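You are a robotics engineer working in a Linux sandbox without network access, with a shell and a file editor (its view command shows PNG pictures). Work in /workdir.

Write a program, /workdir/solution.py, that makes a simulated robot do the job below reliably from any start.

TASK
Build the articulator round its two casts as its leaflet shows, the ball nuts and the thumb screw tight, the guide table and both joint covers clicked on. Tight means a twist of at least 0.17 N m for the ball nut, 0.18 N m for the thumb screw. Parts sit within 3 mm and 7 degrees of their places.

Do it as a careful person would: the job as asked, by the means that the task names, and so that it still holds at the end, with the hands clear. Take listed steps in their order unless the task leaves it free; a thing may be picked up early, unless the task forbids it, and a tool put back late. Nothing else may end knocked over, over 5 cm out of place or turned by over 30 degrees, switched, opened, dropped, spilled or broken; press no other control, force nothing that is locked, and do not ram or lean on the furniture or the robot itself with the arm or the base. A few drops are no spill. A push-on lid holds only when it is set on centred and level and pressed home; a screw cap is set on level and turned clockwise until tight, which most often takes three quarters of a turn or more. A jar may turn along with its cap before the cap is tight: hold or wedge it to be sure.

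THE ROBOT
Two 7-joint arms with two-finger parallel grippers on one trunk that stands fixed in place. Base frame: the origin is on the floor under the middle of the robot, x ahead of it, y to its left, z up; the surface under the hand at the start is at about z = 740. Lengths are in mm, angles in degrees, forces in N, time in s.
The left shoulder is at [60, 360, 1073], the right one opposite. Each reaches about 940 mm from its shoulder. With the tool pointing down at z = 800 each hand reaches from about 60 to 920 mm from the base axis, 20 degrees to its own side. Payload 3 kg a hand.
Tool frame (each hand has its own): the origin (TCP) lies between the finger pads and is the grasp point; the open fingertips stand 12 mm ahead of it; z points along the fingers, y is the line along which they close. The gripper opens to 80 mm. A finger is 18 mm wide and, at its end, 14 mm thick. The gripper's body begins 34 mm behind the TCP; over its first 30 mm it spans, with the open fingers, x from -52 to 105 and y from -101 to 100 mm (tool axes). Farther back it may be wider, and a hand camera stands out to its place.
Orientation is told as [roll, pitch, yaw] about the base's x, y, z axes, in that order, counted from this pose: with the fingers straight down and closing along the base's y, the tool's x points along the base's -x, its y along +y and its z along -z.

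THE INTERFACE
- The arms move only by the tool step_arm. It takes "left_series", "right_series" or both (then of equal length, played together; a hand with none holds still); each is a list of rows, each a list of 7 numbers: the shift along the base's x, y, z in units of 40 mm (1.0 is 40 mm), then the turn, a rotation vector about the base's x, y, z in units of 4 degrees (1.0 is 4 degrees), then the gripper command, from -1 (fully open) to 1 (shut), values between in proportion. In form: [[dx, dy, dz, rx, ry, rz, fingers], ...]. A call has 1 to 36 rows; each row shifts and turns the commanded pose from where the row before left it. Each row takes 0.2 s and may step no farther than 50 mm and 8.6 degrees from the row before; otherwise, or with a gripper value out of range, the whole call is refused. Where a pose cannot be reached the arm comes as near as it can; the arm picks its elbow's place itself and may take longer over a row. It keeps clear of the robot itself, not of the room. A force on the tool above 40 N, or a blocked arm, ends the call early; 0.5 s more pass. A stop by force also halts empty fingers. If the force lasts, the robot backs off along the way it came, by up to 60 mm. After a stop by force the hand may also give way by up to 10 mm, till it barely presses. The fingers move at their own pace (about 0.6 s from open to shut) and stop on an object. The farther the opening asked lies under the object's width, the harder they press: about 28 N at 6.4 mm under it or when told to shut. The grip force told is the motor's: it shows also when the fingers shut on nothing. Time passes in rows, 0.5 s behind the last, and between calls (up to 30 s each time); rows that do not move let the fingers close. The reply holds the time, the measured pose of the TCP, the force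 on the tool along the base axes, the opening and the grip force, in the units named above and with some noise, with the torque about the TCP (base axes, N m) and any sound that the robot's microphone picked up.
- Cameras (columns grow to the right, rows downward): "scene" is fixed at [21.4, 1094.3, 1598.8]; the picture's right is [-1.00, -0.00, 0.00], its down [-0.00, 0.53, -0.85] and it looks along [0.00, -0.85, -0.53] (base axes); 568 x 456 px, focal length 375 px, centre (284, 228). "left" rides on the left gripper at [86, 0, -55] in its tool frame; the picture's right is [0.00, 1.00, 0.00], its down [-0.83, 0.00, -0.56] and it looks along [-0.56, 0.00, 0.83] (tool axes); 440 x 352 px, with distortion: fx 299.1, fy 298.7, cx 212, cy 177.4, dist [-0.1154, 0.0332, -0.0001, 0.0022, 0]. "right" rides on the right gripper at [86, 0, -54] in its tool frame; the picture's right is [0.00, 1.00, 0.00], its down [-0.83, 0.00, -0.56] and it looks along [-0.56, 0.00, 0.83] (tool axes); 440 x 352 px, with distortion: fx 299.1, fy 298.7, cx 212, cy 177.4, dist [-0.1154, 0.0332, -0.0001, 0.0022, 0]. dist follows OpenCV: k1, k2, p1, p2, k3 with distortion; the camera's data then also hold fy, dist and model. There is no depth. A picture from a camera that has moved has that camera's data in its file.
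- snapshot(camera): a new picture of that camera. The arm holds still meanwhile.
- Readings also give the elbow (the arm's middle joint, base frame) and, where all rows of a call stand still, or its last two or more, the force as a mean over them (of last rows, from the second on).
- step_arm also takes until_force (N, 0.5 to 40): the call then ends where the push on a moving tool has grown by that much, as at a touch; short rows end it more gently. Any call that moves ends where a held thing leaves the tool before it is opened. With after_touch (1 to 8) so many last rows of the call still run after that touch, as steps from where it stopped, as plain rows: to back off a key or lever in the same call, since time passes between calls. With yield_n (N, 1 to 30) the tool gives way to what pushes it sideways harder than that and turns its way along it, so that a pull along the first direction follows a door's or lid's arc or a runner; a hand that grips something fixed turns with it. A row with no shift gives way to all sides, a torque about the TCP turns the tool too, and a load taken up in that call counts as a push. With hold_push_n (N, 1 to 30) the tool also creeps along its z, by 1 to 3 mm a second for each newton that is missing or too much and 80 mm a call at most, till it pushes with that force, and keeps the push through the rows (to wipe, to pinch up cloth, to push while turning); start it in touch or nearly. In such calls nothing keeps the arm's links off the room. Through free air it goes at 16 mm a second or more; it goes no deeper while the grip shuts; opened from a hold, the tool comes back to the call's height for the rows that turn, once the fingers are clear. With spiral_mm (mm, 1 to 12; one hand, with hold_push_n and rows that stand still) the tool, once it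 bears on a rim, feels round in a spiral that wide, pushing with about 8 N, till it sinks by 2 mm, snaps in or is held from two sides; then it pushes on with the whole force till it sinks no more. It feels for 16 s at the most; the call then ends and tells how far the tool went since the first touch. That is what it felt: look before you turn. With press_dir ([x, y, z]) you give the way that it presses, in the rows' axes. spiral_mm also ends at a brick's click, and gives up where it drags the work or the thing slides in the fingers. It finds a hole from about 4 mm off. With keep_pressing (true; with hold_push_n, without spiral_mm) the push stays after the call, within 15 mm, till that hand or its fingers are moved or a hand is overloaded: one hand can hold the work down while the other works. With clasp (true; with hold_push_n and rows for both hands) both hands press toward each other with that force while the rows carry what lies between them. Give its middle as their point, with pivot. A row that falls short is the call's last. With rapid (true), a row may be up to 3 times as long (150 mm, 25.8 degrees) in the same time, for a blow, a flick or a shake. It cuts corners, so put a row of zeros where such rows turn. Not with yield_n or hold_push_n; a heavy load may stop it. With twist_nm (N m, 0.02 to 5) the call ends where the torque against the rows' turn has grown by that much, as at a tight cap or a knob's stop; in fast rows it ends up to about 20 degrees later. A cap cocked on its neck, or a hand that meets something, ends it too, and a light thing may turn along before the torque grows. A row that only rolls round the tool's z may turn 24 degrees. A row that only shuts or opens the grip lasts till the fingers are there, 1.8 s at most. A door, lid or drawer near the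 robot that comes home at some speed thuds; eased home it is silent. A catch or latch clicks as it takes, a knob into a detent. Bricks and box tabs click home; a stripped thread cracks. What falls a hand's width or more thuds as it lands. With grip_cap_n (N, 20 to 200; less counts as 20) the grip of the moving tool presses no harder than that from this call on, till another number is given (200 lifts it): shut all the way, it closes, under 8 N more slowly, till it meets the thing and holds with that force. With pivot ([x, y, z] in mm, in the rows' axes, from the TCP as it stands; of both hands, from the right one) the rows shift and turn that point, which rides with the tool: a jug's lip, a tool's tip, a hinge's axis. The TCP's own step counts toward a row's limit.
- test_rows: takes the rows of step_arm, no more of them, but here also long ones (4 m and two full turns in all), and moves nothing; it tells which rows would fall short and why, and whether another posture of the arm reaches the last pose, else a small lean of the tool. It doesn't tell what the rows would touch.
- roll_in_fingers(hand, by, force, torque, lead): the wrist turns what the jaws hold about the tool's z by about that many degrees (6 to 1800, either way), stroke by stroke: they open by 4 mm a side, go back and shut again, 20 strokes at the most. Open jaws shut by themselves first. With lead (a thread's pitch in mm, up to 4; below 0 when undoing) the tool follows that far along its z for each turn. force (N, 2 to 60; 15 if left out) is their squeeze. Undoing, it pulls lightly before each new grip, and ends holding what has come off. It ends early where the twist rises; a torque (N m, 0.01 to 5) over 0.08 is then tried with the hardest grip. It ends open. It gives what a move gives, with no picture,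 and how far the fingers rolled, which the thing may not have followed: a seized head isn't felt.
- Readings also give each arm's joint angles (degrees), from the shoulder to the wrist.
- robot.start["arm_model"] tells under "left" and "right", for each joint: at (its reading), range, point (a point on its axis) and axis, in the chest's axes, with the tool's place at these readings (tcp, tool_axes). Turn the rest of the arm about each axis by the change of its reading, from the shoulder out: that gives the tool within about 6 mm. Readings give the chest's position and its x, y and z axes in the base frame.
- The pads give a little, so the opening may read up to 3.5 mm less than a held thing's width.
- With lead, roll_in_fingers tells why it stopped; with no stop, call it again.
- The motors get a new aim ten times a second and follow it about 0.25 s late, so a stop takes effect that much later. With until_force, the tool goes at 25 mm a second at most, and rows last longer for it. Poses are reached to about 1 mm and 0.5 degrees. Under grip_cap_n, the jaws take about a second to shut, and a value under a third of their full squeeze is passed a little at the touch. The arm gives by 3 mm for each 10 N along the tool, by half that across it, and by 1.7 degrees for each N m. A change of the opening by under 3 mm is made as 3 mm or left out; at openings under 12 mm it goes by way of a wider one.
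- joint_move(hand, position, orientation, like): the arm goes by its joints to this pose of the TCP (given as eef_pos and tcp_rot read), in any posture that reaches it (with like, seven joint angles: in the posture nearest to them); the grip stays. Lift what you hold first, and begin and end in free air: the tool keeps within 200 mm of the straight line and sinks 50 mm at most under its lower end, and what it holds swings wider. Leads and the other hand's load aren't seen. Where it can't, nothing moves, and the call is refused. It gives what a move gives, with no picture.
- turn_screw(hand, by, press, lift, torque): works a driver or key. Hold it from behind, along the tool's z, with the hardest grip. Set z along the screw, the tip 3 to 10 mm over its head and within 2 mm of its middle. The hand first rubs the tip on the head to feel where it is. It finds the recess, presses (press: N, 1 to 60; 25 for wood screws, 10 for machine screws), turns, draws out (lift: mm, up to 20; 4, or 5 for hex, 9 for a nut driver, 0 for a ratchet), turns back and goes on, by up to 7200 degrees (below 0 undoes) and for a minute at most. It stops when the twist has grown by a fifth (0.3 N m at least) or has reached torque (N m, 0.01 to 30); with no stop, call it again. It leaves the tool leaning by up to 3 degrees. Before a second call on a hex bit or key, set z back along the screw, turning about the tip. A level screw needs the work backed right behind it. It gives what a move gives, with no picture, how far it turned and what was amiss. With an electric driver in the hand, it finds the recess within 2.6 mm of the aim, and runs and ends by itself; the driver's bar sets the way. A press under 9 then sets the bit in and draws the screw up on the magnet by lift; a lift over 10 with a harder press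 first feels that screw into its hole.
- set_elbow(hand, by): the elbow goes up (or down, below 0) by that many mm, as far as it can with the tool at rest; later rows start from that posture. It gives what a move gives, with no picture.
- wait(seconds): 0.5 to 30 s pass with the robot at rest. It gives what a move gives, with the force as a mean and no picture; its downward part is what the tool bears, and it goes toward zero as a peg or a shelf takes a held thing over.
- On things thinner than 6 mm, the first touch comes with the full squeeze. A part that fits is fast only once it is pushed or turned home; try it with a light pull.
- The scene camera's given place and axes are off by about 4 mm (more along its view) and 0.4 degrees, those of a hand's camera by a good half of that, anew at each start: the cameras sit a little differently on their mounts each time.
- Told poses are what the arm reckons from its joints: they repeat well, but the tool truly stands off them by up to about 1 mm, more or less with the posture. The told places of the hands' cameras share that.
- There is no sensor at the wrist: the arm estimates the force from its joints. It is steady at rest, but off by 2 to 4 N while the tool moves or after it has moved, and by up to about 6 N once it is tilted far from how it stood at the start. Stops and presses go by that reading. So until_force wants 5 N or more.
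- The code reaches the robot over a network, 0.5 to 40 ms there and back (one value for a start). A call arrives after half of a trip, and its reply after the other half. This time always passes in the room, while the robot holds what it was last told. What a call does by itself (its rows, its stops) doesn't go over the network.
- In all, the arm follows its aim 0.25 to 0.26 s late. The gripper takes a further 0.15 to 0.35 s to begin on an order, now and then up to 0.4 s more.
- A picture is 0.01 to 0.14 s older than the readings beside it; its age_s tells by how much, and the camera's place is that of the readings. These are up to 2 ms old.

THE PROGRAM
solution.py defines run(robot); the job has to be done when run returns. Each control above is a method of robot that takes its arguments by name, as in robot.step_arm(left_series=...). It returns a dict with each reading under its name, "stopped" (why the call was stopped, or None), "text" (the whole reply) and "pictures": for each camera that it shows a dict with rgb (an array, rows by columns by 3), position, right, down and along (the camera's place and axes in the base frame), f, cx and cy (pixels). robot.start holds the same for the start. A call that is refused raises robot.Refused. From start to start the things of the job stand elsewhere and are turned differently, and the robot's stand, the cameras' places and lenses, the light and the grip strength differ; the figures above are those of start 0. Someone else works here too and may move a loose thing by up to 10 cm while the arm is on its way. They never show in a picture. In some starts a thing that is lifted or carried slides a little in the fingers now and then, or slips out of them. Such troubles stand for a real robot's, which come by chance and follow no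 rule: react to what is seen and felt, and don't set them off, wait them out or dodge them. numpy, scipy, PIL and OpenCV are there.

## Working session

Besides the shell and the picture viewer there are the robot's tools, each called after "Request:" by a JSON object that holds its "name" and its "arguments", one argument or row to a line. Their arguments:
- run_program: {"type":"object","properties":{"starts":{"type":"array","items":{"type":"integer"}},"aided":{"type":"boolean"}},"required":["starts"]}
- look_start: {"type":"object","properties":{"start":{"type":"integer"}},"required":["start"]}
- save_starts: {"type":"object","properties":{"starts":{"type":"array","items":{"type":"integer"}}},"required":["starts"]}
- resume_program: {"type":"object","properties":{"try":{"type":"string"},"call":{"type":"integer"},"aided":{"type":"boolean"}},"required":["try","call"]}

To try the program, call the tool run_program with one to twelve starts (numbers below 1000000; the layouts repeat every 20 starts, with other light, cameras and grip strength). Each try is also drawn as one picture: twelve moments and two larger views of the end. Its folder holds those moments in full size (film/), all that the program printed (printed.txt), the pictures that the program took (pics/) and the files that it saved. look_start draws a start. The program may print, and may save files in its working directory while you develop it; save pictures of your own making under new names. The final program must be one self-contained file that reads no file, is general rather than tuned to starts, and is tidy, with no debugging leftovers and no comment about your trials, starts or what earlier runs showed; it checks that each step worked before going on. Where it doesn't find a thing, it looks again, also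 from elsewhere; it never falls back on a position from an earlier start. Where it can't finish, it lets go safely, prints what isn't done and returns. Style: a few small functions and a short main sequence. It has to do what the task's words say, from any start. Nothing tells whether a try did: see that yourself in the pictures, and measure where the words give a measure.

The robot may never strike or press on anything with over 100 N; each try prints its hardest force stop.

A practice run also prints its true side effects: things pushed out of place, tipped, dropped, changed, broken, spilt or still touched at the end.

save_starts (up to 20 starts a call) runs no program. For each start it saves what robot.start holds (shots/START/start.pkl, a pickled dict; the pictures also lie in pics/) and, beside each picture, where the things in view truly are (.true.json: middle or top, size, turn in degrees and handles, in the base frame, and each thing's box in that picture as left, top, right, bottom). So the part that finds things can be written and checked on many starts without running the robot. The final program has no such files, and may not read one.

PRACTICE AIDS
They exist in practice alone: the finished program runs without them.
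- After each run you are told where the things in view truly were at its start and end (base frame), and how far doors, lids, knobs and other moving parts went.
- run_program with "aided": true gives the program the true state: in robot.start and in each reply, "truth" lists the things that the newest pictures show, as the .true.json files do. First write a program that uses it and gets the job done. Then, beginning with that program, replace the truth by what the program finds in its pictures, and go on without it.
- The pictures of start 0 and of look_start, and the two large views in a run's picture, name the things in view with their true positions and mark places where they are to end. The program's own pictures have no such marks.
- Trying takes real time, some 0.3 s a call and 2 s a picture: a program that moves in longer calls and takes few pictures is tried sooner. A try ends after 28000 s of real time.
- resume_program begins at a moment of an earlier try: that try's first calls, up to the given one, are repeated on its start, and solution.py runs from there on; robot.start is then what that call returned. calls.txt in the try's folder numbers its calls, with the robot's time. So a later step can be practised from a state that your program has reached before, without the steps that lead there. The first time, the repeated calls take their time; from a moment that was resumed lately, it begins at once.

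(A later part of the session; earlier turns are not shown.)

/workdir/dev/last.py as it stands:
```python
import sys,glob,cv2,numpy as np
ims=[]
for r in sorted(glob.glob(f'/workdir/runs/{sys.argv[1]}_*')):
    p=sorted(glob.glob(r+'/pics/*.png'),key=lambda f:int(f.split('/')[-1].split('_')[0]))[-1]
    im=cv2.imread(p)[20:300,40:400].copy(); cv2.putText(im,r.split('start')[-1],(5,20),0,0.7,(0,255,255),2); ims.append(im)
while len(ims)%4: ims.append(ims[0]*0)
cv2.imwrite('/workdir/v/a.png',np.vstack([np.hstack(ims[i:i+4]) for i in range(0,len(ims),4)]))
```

View /workdir/v/a.png

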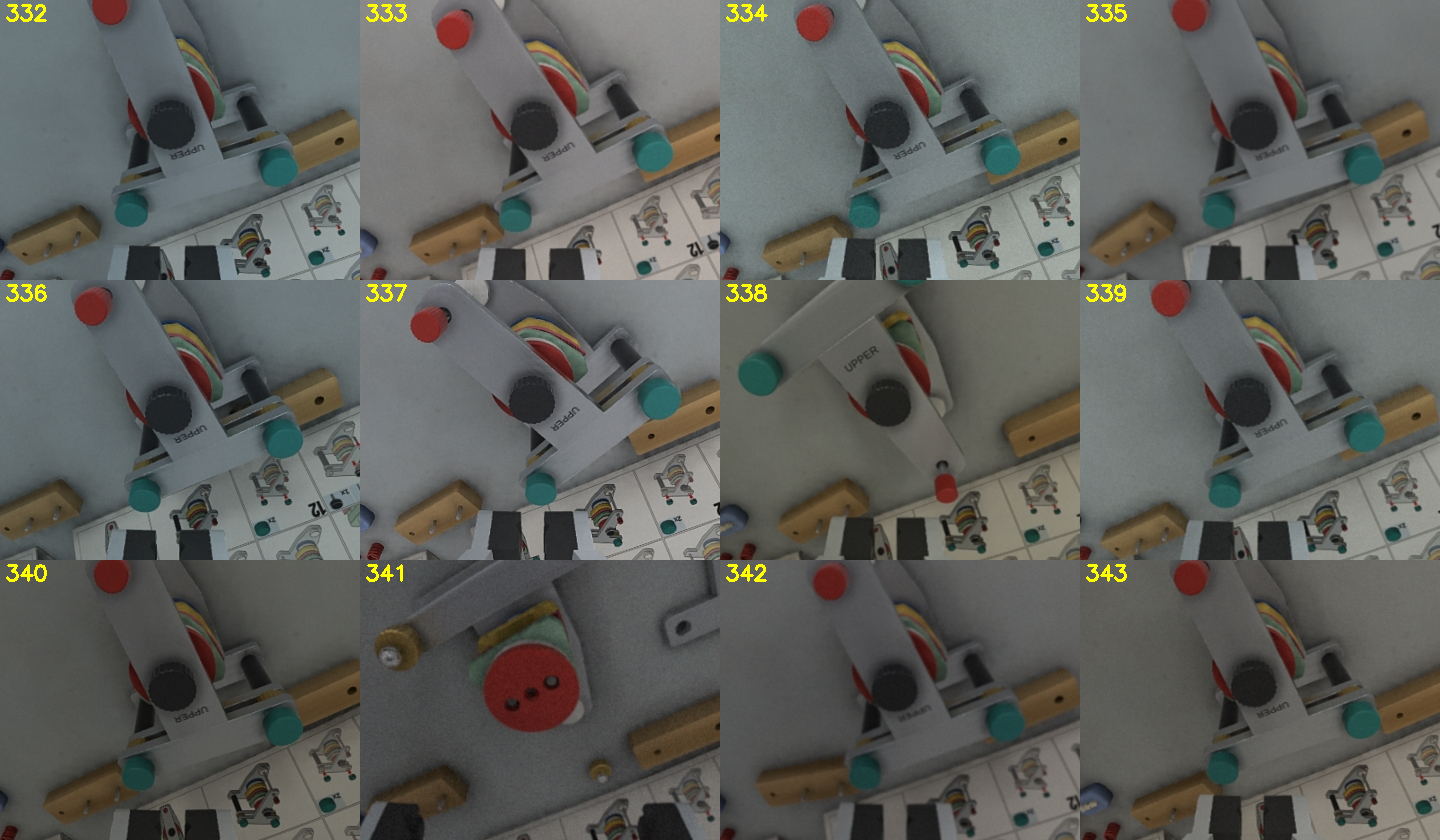

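Request:
{"name": "run_program", "arguments": {
  "starts": [360,361,362,363,364,365,366,367,368,369,370,371]
}}

```text
start 360: the program ran to its end; ended at 1503 s after 823 calls; force stops 0; side effects: none; picture: runs/053_start360/film.png
truly, at the start (base frame, mm): lower articulator frame middle [580.0, -136.0, 791.0], turned -94.0 degrees; articulator pillar middle [725.0, -295.0, 799.0], turned -88.0 degrees; articulator pillar middle [727.0, -345.0, 799.0], turned -88.0 degrees; articulator crossbar middle [670.0, 45.0, 745.0], turned -90.0 degrees; lower mounting plate middle [435.0, -67.0, 747.0], turned -177.0 degrees; mounted lower cast middle [638.0, -301.0, 757.0], turned -43.0 degrees; wax bite record middle [806.0, -395.0, 744.0], turned 76.0 degrees; mounted upper cast middle [580.0, -400.0, 759.0], turned -100.0 degrees; upper mounting plate middle [531.0, -266.0, 745.0], turned -64.0 degrees; upper articulator frame middle [552.0, 65.0, 745.0], turned -98.0 degrees; incisal pin middle [728.0, -394.0, 804.0], turned -88.0 degrees; ball nut middle [330.0, 67.0, 752.0], turned -117.0 degrees; ball nut middle [440.0, -232.0, 752.0], turned 10.0 degrees; incisal guide table middle [732.0, 74.0, 749.0], turned 180.0 degrees; thumb screw middle [638.0, -19.0, 750.0], turned -21.0 degrees; joint cover middle [365.0, -50.0, 747.0], turned 88.0 degrees
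truly, at the end (base frame, mm): lower articulator frame middle [580.0, -136.0, 791.0], turned -95.0 degrees; articulator pillar middle [652.0, -86.0, 790.0], turned -74.0 degrees; articulator pillar middle [643.0, -197.0, 790.0], turned -53.0 degrees; articulator crossbar middle [648.0, -142.0, 828.0], turned -95.0 degrees; lower mounting plate middle [588.0, -137.0, 764.0], turned 85.0 degrees; mounted lower cast middle [587.0, -137.0, 783.0], turned -95.0 degrees; wax bite record middle [585.0, -137.0, 801.0], turned -96.0 degrees; mounted upper cast middle [586.0, -137.0, 821.0], turned -96.0 degrees; upper mounting plate middle [586.0, -137.0, 840.0], turned -97.0 degrees; upper articulator frame middle [581.0, -136.0, 849.0], turned -95.0 degrees; incisal pin middle [515.0, -130.0, 827.0], turned 154.0 degrees; ball nut middle [642.0, -196.0, 845.0], turned -168.0 degrees; ball nut middle [652.0, -87.0, 845.0], turned 9.0 degrees; incisal guide table middle [516.0, -130.0, 758.0], turned 143.0 degrees; thumb screw middle [586.0, -137.0, 854.0], turned -80.0 degrees; joint cover middle [652.0, -87.0, 862.0], turned 113.0 degrees
Incisal pin: stopped in row 10 (right hand): the held thing left the tool; the commanded pose is now the measured one.
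The articulator is built.

start 361: the program ran to its end; ended at 1228 s after 726 calls; force stops 0; side effects: none; picture: runs/053_start361/film.png
truly, at the start (base frame, mm): lower articulator frame middle [574.0, 21.0, 791.0], turned 88.0 degrees; articulator pillar middle [671.0, -160.0, 799.0], turned -91.0 degrees; articulator pillar middle [671.0, -210.0, 799.0], turned -91.0 degrees; articulator crossbar middle [681.0, 195.0, 745.0], turned -87.0 degrees; lower mounting plate middle [403.0, 4.0, 747.0], turned 25.0 degrees; mounted lower cast middle [521.0, -115.0, 757.0], turned 27.0 degrees; wax bite record middle [727.0, -78.0, 744.0], turned -77.0 degrees; mounted upper cast middle [503.0, -256.0, 759.0], turned 42.0 degrees; upper mounting plate middle [373.0, -199.0, 745.0], turned -167.0 degrees; upper articulator frame middle [556.0, 197.0, 745.0], turned -92.0 degrees; incisal pin middle [670.0, -259.0, 804.0], turned -91.0 degrees; ball nut middle [743.0, 10.0, 752.0], turned 173.0 degrees; incisal guide table middle [672.0, -93.0, 749.0], turned -89.0 degrees; thumb screw middle [830.0, -253.0, 758.0], turned 0.0 degrees; joint cover middle [627.0, 306.0, 747.0], turned -119.0 degrees; joint cover middle [432.0, 94.0, 747.0], turned 67.0 degrees
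truly, at the end (base frame, mm): lower articulator frame middle [580.0, 13.0, 791.0], turned 83.0 degrees; mounted lower cast middle [574.0, 15.0, 783.0], turned 83.0 degrees; wax bite record middle [575.0, 15.0, 801.0], turned 83.0 degrees; mounted upper cast middle [574.0, 15.0, 821.0], turned 82.0 degrees; upper mounting plate middle [573.0, 15.0, 840.0], turned -99.0 degrees; upper articulator frame middle [579.0, 13.0, 849.0], turned 82.0 degrees; incisal pin middle [644.0, 4.0, 827.0], turned -54.0 degrees; incisal guide table middle [644.0, 5.0, 758.0], turned -107.0 degrees; thumb screw middle [573.0, 15.0, 854.0], turned -161.0 degrees; joint cover middle [505.0, -33.0, 862.0], turned -154.0 degrees; joint cover middle [520.0, 77.0, 862.0], turned 48.0 degrees; flask clamp base middle [550.0, -605.0, 771.0], turned -90.0 degrees; lower flask half middle [495.0, -453.0, 755.0], turned -90.0 degrees; lower flask half middle [582.0, -453.0, 755.0], turned -90.0 degrees; pressure plate middle [642.0, -605.0, 750.0], turned -90.0 degrees; bridge mould middle [495.0, -350.0, 753.0], turned -90.0 degrees
Ball nut: stopped in row 8 (left hand): the held thing left the tool; the commanded pose is now the measured one.
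Thumb screw: stopped in row 34 (right hand): the held thing left the tool; the commanded pose is now the measured one.
The articulator is built.

start 362: the program ran to its end; ended at 1194 s after 724 calls; force stops 0; side effects: none; picture: runs/053_start362/film.png
truly, at the start (base frame, mm): lower articulator frame middle [579.0, -75.0, 791.0], turned -91.0 degrees; articulator pillar middle [717.0, -224.0, 799.0], turned -105.0 degrees; articulator pillar middle [704.0, -272.0, 799.0], turned -105.0 degrees; articulator crossbar middle [641.0, 124.0, 745.0], turned -91.0 degrees; lower mounting plate middle [391.0, -161.0, 747.0], turned 122.0 degrees; mounted lower cast middle [320.0, -299.0, 757.0], turned 149.0 degrees; wax bite record middle [714.0, -139.0, 744.0], turned 76.0 degrees; mounted upper cast middle [587.0, -199.0, 759.0], turned -93.0 degrees; upper mounting plate middle [445.0, -267.0, 745.0], turned 30.0 degrees; upper articulator frame middle [531.0, 102.0, 745.0], turned -92.0 degrees; incisal pin middle [691.0, -319.0, 804.0], turned -105.0 degrees; ball nut middle [410.0, -44.0, 752.0], turned -25.0 degrees; ball nut middle [386.0, 88.0, 752.0], turned 131.0 degrees; incisal guide table middle [440.0, -107.0, 749.0], turned 36.0 degrees; thumb screw middle [419.0, 150.0, 758.0], turned -179.0 degrees; joint cover middle [703.0, 141.0, 747.0], turned 167.0 degrees
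truly, at the end (base frame, mm): lower articulator frame middle [575.0, -71.0, 791.0], turned -98.0 degrees; mounted lower cast middle [582.0, -73.0, 783.0], turned -99.0 degrees; mounted upper cast middle [582.0, -74.0, 821.0], turned -100.0 degrees; upper mounting plate middle [582.0, -74.0, 840.0], turned 80.0 degrees; upper articulator frame middle [576.0, -72.0, 849.0], turned -98.0 degrees; ball nut middle [633.0, -135.0, 845.0], turned 129.0 degrees; incisal guide table middle [511.0, -62.0, 758.0], turned -1.0 degrees; thumb screw middle [582.0, -74.0, 854.0], turned -108.0 degrees; joint cover middle [634.0, -136.0, 862.0], turned 123.0 degrees; joint cover middle [650.0, -27.0, 862.0], turned -35.0 degrees; lower flask half middle [495.0, -553.0, 755.0], turned -90.0 degrees; flask clamp base middle [550.0, -705.0, 771.0], turned -90.0 degrees; bridge mould middle [495.0, -450.0, 753.0], turned -90.0 degrees; lower flask half middle [582.0, -553.0, 755.0], turned -90.0 degrees; bridge mould middle [582.0, -450.0, 753.0], turned -90.0 degrees; pressure plate middle [642.0, -705.0, 750.0], turned -90.0 degrees
The articulator is built.

start 363: the program ran to its end; ended at 1334 s after 808 calls; force stops 0; side effects: none; picture: runs/053_start363/film.png
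truly, at the start (base frame, mm): lower articulator frame middle [573.0, -76.0, 791.0], turned -86.0 degrees; articulator pillar middle [731.0, -237.0, 799.0], turned -90.0 degrees; articulator pillar middle [731.0, -287.0, 799.0], turned -90.0 degrees; articulator crossbar middle [659.0, 88.0, 745.0], turned -94.0 degrees; lower mounting plate middle [616.0, -311.0, 747.0], turned 50.0 degrees; mounted lower cast middle [612.0, -205.0, 757.0], turned 103.0 degrees; wax bite record middle [709.0, -159.0, 744.0], turned -84.0 degrees; mounted upper cast middle [346.0, -159.0, 759.0], turned 44.0 degrees; upper mounting plate middle [463.0, -254.0, 745.0], turned 74.0 degrees; upper articulator frame middle [542.0, 158.0, 745.0], turned 176.0 degrees; incisal pin middle [730.0, -336.0, 804.0], turned -90.0 degrees; ball nut middle [751.0, 176.0, 752.0], turned -134.0 degrees; ball nut middle [384.0, 132.0, 752.0], turned 151.0 degrees; incisal guide table middle [731.0, -184.0, 755.0], turned 140.0 degrees; thumb screw middle [403.0, 90.0, 758.0], turned 138.0 degrees; joint cover middle [724.0, -82.0, 747.0], turned -116.0 degrees
truly, at the end (base frame, mm): lower articulator frame middle [576.0, -71.0, 791.0], turned -90.0 degrees; articulator pillar middle [643.0, -16.0, 790.0], turned -70.0 degrees; mounted lower cast middle [583.0, -72.0, 783.0], turned -91.0 degrees; wax bite record middle [582.0, -72.0, 801.0], turned -92.0 degrees; mounted upper cast middle [583.0, -72.0, 821.0], turned -93.0 degrees; upper mounting plate middle [584.0, -72.0, 840.0], turned 85.0 degrees; upper articulator frame middle [577.0, -72.0, 849.0], turned -90.0 degrees; ball nut middle [643.0, -127.0, 845.0], turned 130.0 degrees; incisal guide table middle [511.0, -71.0, 758.0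], turned 54.0 degrees; thumb screw middle [584.0, -72.0, 854.0], turned -78.0 degrees; joint cover middle [644.0, -127.0, 862.0], turned -32.0 degrees; joint cover middle [644.0, -17.0, 862.0], turned 57.0 degrees; lower flask half middle [495.0, -503.0, 755.0], turned -90.0 degrees; flask clamp base middle [550.0, -655.0, 771.0], turned -90.0 degrees; lower flask half middle [582.0, -503.0, 755.0], turned -90.0 degrees; bridge mould middle [495.0, -400.0, 753.0], turned -90.0 degrees
Lower cast: the lower cast is not where it lay.
Crossbar: stopped in row 4 (left hand): the held thing left the tool; the commanded pose is now the measured one.
The articulator is built.

start 364: the program ran to its end; ended at 1355 s after 692 calls; force stops 0; side effects: none; picture: runs/053_start364/film.png
truly, at the start (base frame, mm): lower articulator frame middle [581.0, -52.0, 791.0], turned -94.0 degrees; articulator pillar middle [680.0, -227.0, 799.0], turned -94.0 degrees; articulator pillar middle [677.0, -277.0, 799.0], turned -94.0 degrees; articulator crossbar middle [661.0, 125.0, 745.0], turned -87.0 degrees; lower mounting plate middle [727.0, -106.0, 747.0], turned -133.0 degrees; mounted lower cast middle [585.0, -195.0, 757.0], turned -74.0 degrees; wax bite record middle [430.0, 10.0, 744.0], turned 138.0 degrees; mounted upper cast middle [571.0, -293.0, 759.0], turned -97.0 degrees; upper mounting plate middle [481.0, -297.0, 745.0], turned -141.0 degrees; upper articulator frame middle [541.0, 161.0, 745.0], turned -90.0 degrees; incisal pin middle [673.0, -325.0, 804.0], turned -94.0 degrees; ball nut middle [281.0, 144.0, 752.0], turned 43.0 degrees; incisal guide table middle [692.0, 188.0, 749.0], turned -126.0 degrees; thumb screw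 middle [769.0, 130.0, 758.0], turned -33.0 degrees; joint cover middle [403.0, 123.0, 747.0], turned 119.0 degrees; numbered cast base middle [690.0, 340.0, 757.0], turned -90.0 degrees
truly, at the end (base frame, mm): lower articulator frame middle [577.0, -50.0, 791.0], turned -98.0 degrees; articulator pillar middle [651.0, -5.0, 790.0], turned -83.0 degrees; articulator pillar middle [636.0, -114.0, 790.0], turned -53.0 degrees; articulator crossbar middle [643.0, -59.0, 828.0], turned -98.0 degrees; mounted lower cast middle [585.0, -51.0, 783.0], turned -98.0 degrees; mounted upper cast middle [584.0, -52.0, 821.0], turned -98.0 degrees; upper articulator frame middle [578.0, -50.0, 849.0], turned -98.0 degrees; incisal pin middle [513.0, -41.0, 827.0], turned -56.0 degrees; ball nut middle [636.0, -114.0, 845.0], turned -68.0 degrees; incisal guide table middle [513.0, -41.0, 758.0], turned -121.0 degrees; thumb screw middle [585.0, -52.0, 854.0], turned -29.0 degrees; joint cover middle [651.0, -5.0, 862.0], turned 103.0 degrees; joint cover middle [636.0, -114.0, 862.0], turned 92.0 degrees; lower flask half middle [495.0, -503.0, 755.0], turned -90.0 degrees; flask clamp base middle [550.0, -655.0, 771.0], turned -90.0 degrees; lower flask half middle [582.0, -503.0, 755.0], turned -90.0 degrees
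Upper cast: the upper cast is not where it lay.
The articulator is built.

start 365: the program ran to its end; ended at 1047 s after 655 calls; force stops 0; side effects: none; picture: runs/053_start365/film.png
truly, at the start (base frame, mm): lower articulator frame middle [687.0, -75.0, 791.0], turned -89.0 degrees; articulator pillar middle [815.0, -268.0, 799.0], turned -97.0 degrees; articulator pillar middle [810.0, -318.0, 799.0], turned -97.0 degrees; articulator crossbar middle [770.0, 95.0, 745.0], turned -90.0 degrees; lower mounting plate middle [543.0, -188.0, 747.0], turned -47.0 degrees; mounted lower cast middle [706.0, -210.0, 757.0], turned 149.0 degrees; wax bite record middle [830.0, -175.0, 744.0], turned -168.0 degrees; mounted upper cast middle [695.0, -339.0, 759.0], turned -85.0 degrees; upper mounting plate middle [520.0, -304.0, 745.0], turned 105.0 degrees; upper articulator frame middle [652.0, 127.0, 745.0], turned -96.0 degrees; incisal pin middle [804.0, -366.0, 804.0], turned -97.0 degrees; ball nut middle [393.0, 18.0, 752.0], turned -53.0 degrees; ball nut middle [479.0, 26.0, 752.0], turned 101.0 degrees; incisal guide table middle [831.0, -103.0, 749.0], turned -139.0 degrees; thumb screw middle [833.0, 220.0, 758.0], turned 93.0 degrees; joint cover middle [401.0, 84.0, 747.0], turned 95.0 degrees
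truly, at the end (base frame, mm): lower articulator frame middle [690.0, -77.0, 791.0], turned -90.0 degrees; articulator pillar middle [756.0, -21.0, 790.0], turned -60.0 degrees; articulator pillar middle [758.0, -131.0, 790.0], turned -41.0 degrees; articulator crossbar middle [757.0, -76.0, 828.0], turned -89.0 degrees; lower mounting plate middle [697.0, -76.0, 764.0], turned -90.0 degrees; mounted lower cast middle [697.0, -76.0, 783.0], turned -90.0 degrees; wax bite record middle [697.0, -76.0, 801.0], turned -90.0 degrees; mounted upper cast middle [697.0, -77.0, 821.0], turned -89.0 degrees; upper mounting plate middle [699.0, -77.0, 840.0], turned 90.0 degrees; upper articulator frame middle [691.0, -77.0, 849.0], turned -89.0 degrees; incisal pin middle [625.0, -78.0, 827.0], turned -59.0 degrees; ball nut middle [758.0, -131.0, 845.0], turned 65.0 degrees; incisal guide table middle [625.0, -77.0, 758.0], turned -90.0 degrees; thumb screw middle [699.0, -77.0, 854.0], turned -176.0 degrees; joint cover middle [757.0, -22.0, 862.0], turned 86.0 degrees; joint cover middle [758.0, -132.0, 862.0], turned -29.0 degrees
The articulator is built.

start 366: the program ran to its end; ended at 1158 s after 669 calls; force stops 0; side effects: none; picture: runs/053_start366/film.png
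truly, at the start (base frame, mm): lower articulator frame middle [573.0, -103.0, 791.0], turned -92.0 degrees; articulator pillar middle [721.0, -284.0, 799.0], turned -80.0 degrees; articulator pillar middle [730.0, -334.0, 799.0], turned -80.0 degrees; articulator crossbar middle [659.0, 149.0, 745.0], turned -93.0 degrees; lower mounting plate middle [446.0, -314.0, 747.0], turned 145.0 degrees; mounted lower cast middle [634.0, -233.0, 757.0], turned -93.0 degrees; wax bite record middle [724.0, -184.0, 744.0], turned -80.0 degrees; mounted upper cast middle [584.0, -327.0, 759.0], turned -78.0 degrees; upper mounting plate middle [373.0, -162.0, 745.0], turned -83.0 degrees; upper articulator frame middle [537.0, 80.0, 745.0], turned 86.0 degrees; incisal pin middle [738.0, -381.0, 804.0], turned -80.0 degrees; incisal guide table middle [645.0, 22.0, 749.0], turned -105.0 degrees; thumb screw middle [722.0, -116.0, 758.0], turned -81.0 degrees; joint cover middle [724.0, 152.0, 747.0], turned -159.0 degrees; numbered cast base middle [690.0, 290.0, 757.0], turned -90.0 degrees; bridge mould middle [582.0, -450.0, 753.0], turned -90.0 degrees
truly, at the end (base frame, mm): lower articulator frame middle [573.0, -101.0, 791.0], turned -94.0 degrees; mounted lower cast middle [581.0, -102.0, 783.0], turned -94.0 degrees; wax bite record middle [579.0, -102.0, 801.0], turned -94.0 degrees; mounted upper cast middle [579.0, -102.0, 821.0], turned -94.0 degrees; upper mounting plate middle [580.0, -102.0, 840.0], turned -94.0 degrees; upper articulator frame middle [574.0, -101.0, 849.0], turned -94.0 degrees; ball nut middle [637.0, -161.0, 845.0], turned -170.0 degrees; thumb screw middle [580.0, -102.0, 854.0], turned -145.0 degrees; joint cover middle [644.0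, -51.0, 862.0], turned 155.0 degrees; joint cover middle [636.0, -160.0, 862.0], turned 129.0 degrees; lower flask half middle [495.0, -553.0, 755.0], turned -90.0 degrees; flask clamp base middle [550.0, -705.0, 771.0], turned -90.0 degrees; bridge mould middle [495.0, -450.0, 753.0], turned -90.0 degrees; lower flask half middle [582.0, -553.0, 755.0], turned -90.0 degrees; bridge mould middle [582.0, -450.0, 753.0], turned -90.0 degrees; pressure plate middle [642.0, -705.0, 750.0], turned -90.0 degrees
Lower cast: stopped in row 4 (right hand): the held thing left the tool; the commanded pose is now the measured one.
The articulator is built.

start 367: the program ran to its end; ended at 1109 s after 678 calls; force stops 0; side effects: none; picture: runs/053_start367/film.png
truly, at the start (base frame, mm): lower articulator frame middle [581.0, -40.0, 791.0], turned -88.0 degrees; articulator pillar middle [719.0, -206.0, 799.0], turned -91.0 degrees; articulator pillar middle [718.0, -256.0, 799.0], turned -91.0 degrees; articulator crossbar middle [671.0, 166.0, 745.0], turned -88.0 degrees; lower mounting plate middle [361.0, -41.0, 747.0], turned 118.0 degrees; mounted lower cast middle [501.0, -204.0, 757.0], turned 32.0 degrees; wax bite record middle [713.0, -131.0, 744.0], turned -84.0 degrees; mounted upper cast middle [408.0, -351.0, 759.0], turned -58.0 degrees; upper mounting plate middle [619.0, -213.0, 745.0], turned -137.0 degrees; upper articulator frame middle [551.0, 143.0, 745.0], turned -92.0 degrees; incisal pin middle [717.0, -304.0, 804.0], turned -91.0 degrees; ball nut middle [348.0, 178.0, 752.0], turned 3.0 degrees; ball nut middle [349.0, 87.0, 752.0], turned 176.0 degrees; incisal guide table middle [726.0, -103.0, 755.0],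 turned -41.0 degrees; thumb screw middle [583.0, 191.0, 758.0], turned 96.0 degrees; joint cover middle [479.0, 230.0, 747.0], turned -83.0 degrees
truly, at the end (base frame, mm): lower articulator frame middle [579.0, -37.0, 791.0], turned -94.0 degrees; articulator pillar middle [651.0, 13.0, 790.0], turned -76.0 degrees; articulator pillar middle [642.0, -97.0, 790.0], turned -47.0 degrees; articulator crossbar middle [646.0, -42.0, 828.0], turned -95.0 degrees; lower mounting plate middle [587.0, -38.0, 764.0], turned 85.0 degrees; mounted lower cast middle [586.0, -38.0, 783.0], turned -93.0 degrees; wax bite record middle [585.0, -39.0, 801.0], turned -94.0 degrees; mounted upper cast middle [585.0, -39.0, 821.0], turned -94.0 degrees; upper mounting plate middle [586.0, -39.0, 840.0], turned -96.0 degrees; upper articulator frame middle [579.0, -37.0, 849.0], turned -94.0 degrees; incisal pin middle [514.0, -33.0, 827.0], turned -84.0 degrees; ball nut middle [642.0, -97.0, 845.0], turned -44.0 degrees; ball nut middle [650.0, 13.0, 845.0], turned 166.0 degrees; incisal guide table middle [515.0, -33.0, 758.0], turned -28.0 degrees; thumb screw middle [586.0, -39.0, 854.0], turned -48.0 degrees; joint cover middle [642.0, -97.0, 862.0], turned -106.0 degrees
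The articulator is built.

start 368: the program ran to its end; ended at 1149 s after 706 calls; force stops 0; side effects: none; picture: runs/053_start368/film.png
truly, at the start (base frame, mm): lower articulator frame middle [577.0, 10.0, 791.0], turned -90.0 degrees; articulator pillar middle [725.0, -170.0, 799.0], turned -90.0 degrees; articulator pillar middle [725.0, -220.0, 799.0], turned -90.0 degrees; articulator crossbar middle [672.0, 225.0, 745.0], turned -91.0 degrees; lower mounting plate middle [393.0, -46.0, 747.0], turned -34.0 degrees; mounted lower cast middle [558.0, -120.0, 757.0], turned 99.0 degrees; wax bite record middle [714.0, -23.0, 744.0], turned -119.0 degrees; mounted upper cast middle [567.0, -260.0, 759.0], turned 17.0 degrees; upper mounting plate middle [447.0, -231.0, 745.0], turned -49.0 degrees; upper articulator frame middle [540.0, 238.0, 745.0], turned -76.0 degrees; incisal pin middle [725.0, -269.0, 804.0], turned -90.0 degrees; ball nut middle [338.0, 93.0, 752.0], turned 16.0 degrees; ball nut middle [703.0, -107.0, 752.0], turned -79.0 degrees; incisal guide table middle [631.0, 270.0, 749.0], turned -120.0 degrees; thumb screw middle [475.0, 281.0, 758.0], turned -10.0 degrees; joint cover middle [603.0, 115.0, 747.0], turned 109.0 degrees
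truly, at the end (base frame, mm): lower articulator frame middle [577.0, 11.0, 791.0], turned -91.0 degrees; articulator pillar middle [645.0, 64.0, 790.0], turned -62.0 degrees; articulator pillar middle [643.0, -45.0, 790.0], turned -43.0 degrees; articulator crossbar middle [644.0, 9.0, 828.0], turned -91.0 degrees; lower mounting plate middle [585.0, 10.0, 764.0], turned -91.0 degrees; mounted lower cast middle [584.0, 10.0, 783.0], turned -90.0 degrees; wax bite record middle [583.0, 9.0, 801.0], turned -90.0 degrees; mounted upper cast middle [583.0, 10.0, 821.0], turned -90.0 degrees; upper mounting plate middle [584.0, 9.0, 840.0], turned -90.0 degrees; upper articulator frame middle [578.0, 10.0, 849.0], turned -91.0 degrees; incisal pin middle [512.0, 11.0, 827.0], turned -47.0 degrees; ball nut middle [645.0, 65.0, 845.0], turned 28.0 degrees; ball nut middle [643.0, -45.0, 845.0], turned -148.0 degrees; incisal guide table middle [512.0, 12.0, 758.0], turned -114.0 degrees; thumb screw middle [584.0, 9.0, 854.0], turned 99.0 degrees; joint cover middle [643.0, -46.0, 862.0], turned 128.0 degrees
The articulator is built.

start 369: the program ran to its end; ended at 1417 s after 795 calls; force stops 0; side effects: none; picture: runs/053_start369/film.png
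truly, at the start (base frame, mm): lower articulator frame middle [577.0, -204.0, 791.0], turned -82.0 degrees; articulator pillar middle [725.0, -386.0, 799.0], turned -89.0 degrees; articulator pillar middle [726.0, -436.0, 799.0], turned -89.0 degrees; articulator crossbar middle [672.0, 4.0, 745.0], turned -92.0 degrees; lower mounting plate middle [315.0, -389.0, 747.0], turned 170.0 degrees; mounted lower cast middle [614.0, -334.0, 757.0], turned -9.0 degrees; wax bite record middle [419.0, -256.0, 744.0], turned 133.0 degrees; mounted upper cast middle [623.0, -453.0, 759.0], turned -54.0 degrees; upper mounting plate middle [517.0, -385.0, 745.0], turned 1.0 degrees; upper articulator frame middle [489.0, 99.0, 745.0], turned 162.0 degrees; incisal pin middle [727.0, -485.0, 804.0], turned -89.0 degrees; ball nut middle [441.0, -108.0, 752.0], turned 7.0 degrees; ball nut middle [371.0, -140.0, 752.0], turned -165.0 degrees; incisal guide table middle [555.0, -57.0, 749.0], turned 145.0 degrees; thumb screw middle [610.0, -119.0, 758.0], turned -87.0 degrees; joint cover middle [722.0, 86.0, 747.0], turned 97.0 degrees
truly, at the end (base frame, mm): lower articulator frame middle [576.0, -202.0, 791.0], turned -81.0 degrees; articulator pillar middle [635.0, -138.0, 790.0], turned -59.0 degrees; articulator pillar middle [651.0, -247.0, 790.0], turned -134.0 degrees; mounted upper cast middle [583.0, -202.0, 821.0], turned -85.0 degrees; upper mounting plate middle [583.0, -203.0, 840.0], turned 94.0 degrees; upper articulator frame middle [577.0, -203.0, 849.0], turned -81.0 degrees; incisal pin middle [512.0, -212.0, 827.0], turned -47.0 degrees; ball nut middle [651.0, -246.0, 845.0], turned -23.0 degrees; incisal guide table middle [512.0, -212.0, 758.0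], turned 61.0 degrees; thumb screw middle [583.0, -203.0, 854.0], turned 168.0 degrees; joint cover middle [635.0, -138.0, 862.0], turned 49.0 degrees; joint cover middle [651.0, -247.0, 862.0], turned -134.0 degrees; lower flask half middle [495.0, -653.0, 755.0], turned -90.0 degrees; bridge mould middle [495.0, -550.0, 753.0], turned -90.0 degrees; lower flask half middle [582.0, -653.0, 755.0], turned -90.0 degrees; bridge mould middle [582.0, -550.0, 753.0], turned -90.0 degrees
Crossbar: stopped in row 5 (right hand): the held thing left the tool; the commanded pose is now the measured one.
Joint cover: stopped in row 14 (left hand): the held thing left the tool; the commanded pose is now the measured one.
The articulator is built.

start 370: the program ran to its end; ended at 1161 s after 711 calls; force stops 0; side effects: none; picture: runs/053_start370/film.png
truly, at the start (base frame, mm): lower articulator frame middle [601.0, -70.0, 791.0], turned -87.0 degrees; articulator pillar middle [714.0, -250.0, 799.0], turned -88.0 degrees; articulator pillar middle [716.0, -300.0, 799.0], turned -88.0 degrees; articulator crossbar middle [667.0, 96.0, 745.0], turned -85.0 degrees; lower mounting plate middle [397.0, -222.0, 747.0], turned -28.0 degrees; mounted lower cast middle [638.0, -260.0, 757.0], turned -77.0 degrees; wax bite record middle [463.0, -79.0, 744.0], turned -2.0 degrees; mounted upper cast middle [525.0, -363.0, 759.0], turned -32.0 degrees; upper mounting plate middle [386.0, -323.0, 745.0], turned 108.0 degrees; upper articulator frame middle [548.0, 97.0, 745.0], turned -91.0 degrees; incisal pin middle [717.0, -349.0, 804.0], turned -88.0 degrees; ball nut middle [371.0, 63.0, 752.0], turned 138.0 degrees; ball nut middle [429.0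, 4.0, 752.0], turned 87.0 degrees; incisal guide table middle [452.0, -138.0, 749.0], turned 111.0 degrees; thumb screw middle [542.0, 69.0, 764.0], turned -1.0 degrees; joint cover middle [756.0, 111.0, 747.0], turned 19.0 degrees
truly, at the end (base frame, mm): lower articulator frame middle [602.0, -69.0, 791.0], turned -88.0 degrees; articulator pillar middle [667.0, -12.0, 790.0], turned -63.0 degrees; articulator crossbar middle [669.0, -66.0, 828.0], turned -88.0 degrees; lower mounting plate middle [609.0, -68.0, 764.0], turned -89.0 degrees; mounted lower cast middle [609.0, -68.0, 783.0], turned -89.0 degrees; wax bite record middle [609.0, -69.0, 801.0], turned -89.0 degrees; mounted upper cast middle [609.0, -70.0, 821.0], turned -89.0 degrees; upper mounting plate middle [610.0, -70.0, 840.0], turned 89.0 degrees; upper articulator frame middle [603.0, -69.0, 849.0], turned -88.0 degrees; incisal pin middle [537.0, -72.0, 827.0], turned 1.0 degrees; ball nut middle [671.0, -122.0, 845.0], turned 47.0 degrees; incisal guide table middle [537.0, -71.0, 758.0], turned 91.0 degrees; thumb screw middle [610.0, -70.0, 854.0], turned -121.0 degrees; joint cover middle [671.0, -122.0, 862.0], turned 18.0 degrees; lower flask half middle [495.0, -553.0, 755.0], turned -90.0 degrees; flask clamp base middle [550.0, -705.0, 771.0], turned -90.0 degrees
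The articulator is built.

start 371: the program ran to its end; ended at 1234 s after 777 calls; force stops 0; side effects: none; picture: runs/053_start371/film.png
truly, at the start (base frame, mm): lower articulator frame middle [576.0, -93.0, 791.0], turned -83.0 degrees; articulator pillar middle [731.0, -269.0, 799.0], turned -99.0 degrees; articulator pillar middle [723.0, -319.0, 799.0], turned -99.0 degrees; articulator crossbar middle [674.0, 104.0, 745.0], turned -90.0 degrees; lower mounting plate middle [589.0, -235.0, 747.0], turned -68.0 degrees; mounted lower cast middle [364.0, -79.0, 757.0], turned -88.0 degrees; wax bite record middle [729.0, -182.0, 744.0], turned -89.0 degrees; mounted upper cast middle [556.0, -340.0, 759.0], turned 81.0 degrees; upper mounting plate middle [440.0, -277.0, 745.0], turned -144.0 degrees; upper articulator frame middle [555.0, 105.0, 745.0], turned -86.0 degrees; incisal pin middle [715.0, -367.0, 804.0], turned -99.0 degrees; ball nut middle [425.0, 27.0, 752.0], turned 88.0 degrees; ball nut middle [392.0, 112.0, 752.0], turned 154.0 degrees; incisal guide table middle [535.0, 143.0, 749.0], turned 99.0 degrees; thumb screw middle [732.0, -137.0, 758.0], turned -71.0 degrees; joint cover middle [747.0, 179.0, 747.0], turned 146.0 degrees
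truly, at the end (base frame, mm): lower articulator frame middle [576.0, -61.0, 791.0], turned -102.0 degrees; articulator pillar middle [654.0, -20.0, 790.0], turned -90.0 degrees; articulator pillar middle [632.0, -129.0, 790.0], turned -57.0 degrees; articulator crossbar middle [642.0, -74.0, 828.0], turned -102.0 degrees; mounted lower cast middle [583.0, -63.0, 783.0], turned -102.0 degrees; mounted upper cast middle [583.0, -63.0, 821.0], turned -103.0 degrees; upper mounting plate middle [584.0, -63.0, 840.0], turned -105.0 degrees; upper articulator frame middle [578.0, -61.0, 849.0], turned -102.0 degrees; incisal pin middle [513.0, -47.0, 827.0], turned -59.0 degrees; ball nut middle [631.0, -129.0, 845.0], turned 51.0 degrees; incisal guide table middle [513.0, -48.0, 758.0], turned 44.0 degrees; thumb screw middle [584.0, -63.0, 854.0], turned 60.0 degrees; joint cover middle [631.0, -129.0, 862.0], turned 63.0 degrees; joint cover middle [654.0, -21.0, 862.0], turned -97.0 degrees; lower flask half middle [495.0, -553.0, 755.0], turned -90.0 degrees; flask clamp base middle [550.0, -705.0, 771.0], turned -90.0 degrees
Ball nut: stopped in row 1 (left hand): the held thing left the tool; the commanded pose is now the measured one.
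The articulator is built.
```

```bash
cd /workdir; head -3 dev/ends046.txt; cat dev/t_end.py dev/t_end2.py; python3 dev/last.py 053
```

```text
300 F 586 -130 -101|P 663 -89 790|P 641 -197 790|X 652 -143 828 -101|B 593 -131 764 78|L 593 -132 783 -101|W 592 -132 801 -103|U 593 -132 821 -104|R 593 -133 840 -106|T 587 -131 849 -101|I 523 -118 827|N 641 -197 845|N 663 -89 845|G 523 -117 758|S 593 -133 854|C 663 -90 862
301 F 572 20 88|P 503 -33 790|P 506 77 790|X 505 22 828 -92|B 565 20 764 87|L 566 20 783 87|W 567 19 801 87|U 566 19 821 87|R 565 19 840 -95|T 571 19 849 88|I 637 18 827|G 637 18 758|S 566 19 854|C 503 -33 862|C 507 77 862
302 F 583 -75 -97|P 656 -28 790|X 649 -83 828 -97|B 590 -76 764 82|L 590 -76 783 -99|U 589 -77 821 -98|R 590 -78 840 83|T 584 -76 849 -96|N 643 -138 845|S 590 -78 854|C 656 -29 862|C 644 -138 862
"""Offsets of the listed end poses from the seats; unlisted parts measured in the last pictures."""
import sys,glob,json
sys.path.insert(0,'/workdir'); from solution import *
K=dict(P=PILLAR,X=CROSSBAR,B=LOWER_PLATE,L=LOWER_CAST,W=WAX,U=UPPER_CAST,R=UPPER_PLATE,T=UPPER_FRAME,I=PIN,N=NUT,G=GUIDE,S=SCREW,C=COVER)
np.set_printoptions(suppress=True,precision=1)
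def pic(f):
    d=json.load(open(f[:-3]+'json')); d['rgb']=cv2.imread(f)[...,::-1]
    cam=frame(Rotation.from_matrix(np.c_[d['right'],d['down'],d['along']]).as_matrix(),d['position'])
    return Picture(d,cam,np.eye(4),None)
for line in open(sys.argv[2]):
    s,rest=line.strip().split(' ',1); items=[i.split() for i in rest.split('|')]
    x,y,yaw=map(float,items[0][1:]); base=shift(x,y,740)@turn('z',yaw)@shift(*-LOWER_FRAME.shape.middle[:2])
    worst=(0,''); wy=(0,'')
    for k,*v in items[1:]:
        v=list(map(float,v)); kind=K[k]
        d=min(norm(carry(base@shift(*seat),kind.shape.middle)-v[:3]) for kk,seat in LEAFLET if kk is kind)
        worst=max(worst,(round(d,1),kind.name))
        if kind.period: wy=max(wy,(abs(wrap(v[3]-yaw,kind.period)),kind.name))
    fs=sorted(glob.glob(f'/workdir/runs/{sys.argv[1]}_start{s}/pics/*.png'),key=lambda f:int(f.split('/')[-1].split('_')[0]))[-2:]
    P=[pic(f) for f in fs]
    g=[shift(a,b,c)@base@shift(0,0,104.4) for a in (-3,0,3) for b in (-3,0,3) for c in (-3,0,3)]
    m,up=best_fit(UPPER_FRAME.shape,g,P,(9,9,9,.01,.01,3)); ref=up@shift(0,0,-104.4); oth=[(UPPER_FRAME.shape,up)]
    out=[]
    for kind,seat in LEAFLET[-4:]:
        p0=ref@shift(*seat); top=UP*kind.shape.bounds[1,2]
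        m,p=best_fit(kind.shape,[shift(a,b,c)@p0 for a in (-3,0,3) for b in (-3,0,3) for c in (0,4)],P,(9,9,9,.01,.01,.01),oth)
        out.append(f'{kind.name.split()[1]} {carry(inv(p0)@p,top)-top} {m:.2f}')
    print(s,'worst',worst[0],worst[1],'| yaw',wy[0],wy[1],'|',' '.join(out))
"""Offsets of the listed end poses from the seats; unlisted parts measured in the last pictures."""
import sys,glob,json
sys.path.insert(0,'/workdir'); from solution import *
K=dict(P=PILLAR,X=CROSSBAR,B=LOWER_PLATE,L=LOWER_CAST,W=WAX,U=UPPER_CAST,R=UPPER_PLATE,T=UPPER_FRAME,I=PIN,N=NUT,G=GUIDE,S=SCREW,C=COVER)
np.set_printoptions(suppress=True,precision=1)
def pic(f):
    d=json.load(open(f[:-3]+'json')); d['rgb']=cv2.imread(f)[...,::-1]
    cam=frame(Rotation.from_matrix(np.c_[d['right'],d['down'],d['along']]).as_matrix(),d['position'])
    return Picture(d,cam,np.eye(4),None)
for line in open(sys.argv[2]):
    s,rest=line.strip().split(' ',1); items=[i.split() for i in rest.split('|')]
    x,y,yaw=map(float,items[0][1:]); base=shift(x,y,740)@turn('z',yaw)@shift(*-LOWER_FRAME.shape.middle[:2])
    worst=(0,''); wy=(0,'')
    for k,*v in items[1:]:
        v=list(map(float,v)); kind=K[k]
        d=min(norm(carry(base@shift(*seat),kind.shape.middle)-v[:3]) for kk,seat in LEAFLET if kk is kind)
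        worst=max(worst,(round(d,1),kind.name))
        if kind.period: wy=max(wy,(abs(wrap(v[3]-yaw,kind.period)),kind.name))
    fs=sorted(glob.glob(f'/workdir/runs/{sys.argv[1]}_start{s}/pics/*.png'),key=lambda f:int(f.split('/')[-1].split('_')[0]))[-2:]
    P=[pic(f) for f in fs]
    parts=tuple([Part(LOWER_FRAME,np.eye(4))]+[Part(k,shift(*q)) for k,q in LEAFLET if k is not PIN]); sh=assembled(parts).shape
    for p in P:
        g=[shift(*p.pose[:3,:3]@(a,b,0))@base for a in (-6,-3,0,3,6) for b in (-6,-3,0,3,6)]
        m,seen=best_fit(sh,g,[p],(9,9,9,1,1,2)); seen=fit(sh,seen,[p],(9,9,9,1,1,2)); p.pose=base@inv(seen)@p.pose
    out=[]
    for kind,seat in LEAFLET[-4:]:
        p0=base@shift(*seat); top=UP*kind.shape.bounds[1,2]; oth=[(k.shape,base@shift(*q)) for k,q in LEAFLET if k not in (PIN,SCREW,COVER)]
        m,p=best_fit(kind.shape,[shift(a,b,c)@p0 for a in (-2,0,2) for b in (-2,0,2) for c in (0,3)],P,(9,9,9,.01,.01,.01),oth)
        out.append(f'{kind.name.split()[1]} {carry(inv(p0)@p,top)-top} {m:.2f}')
    print(s,' '.join(out))
```

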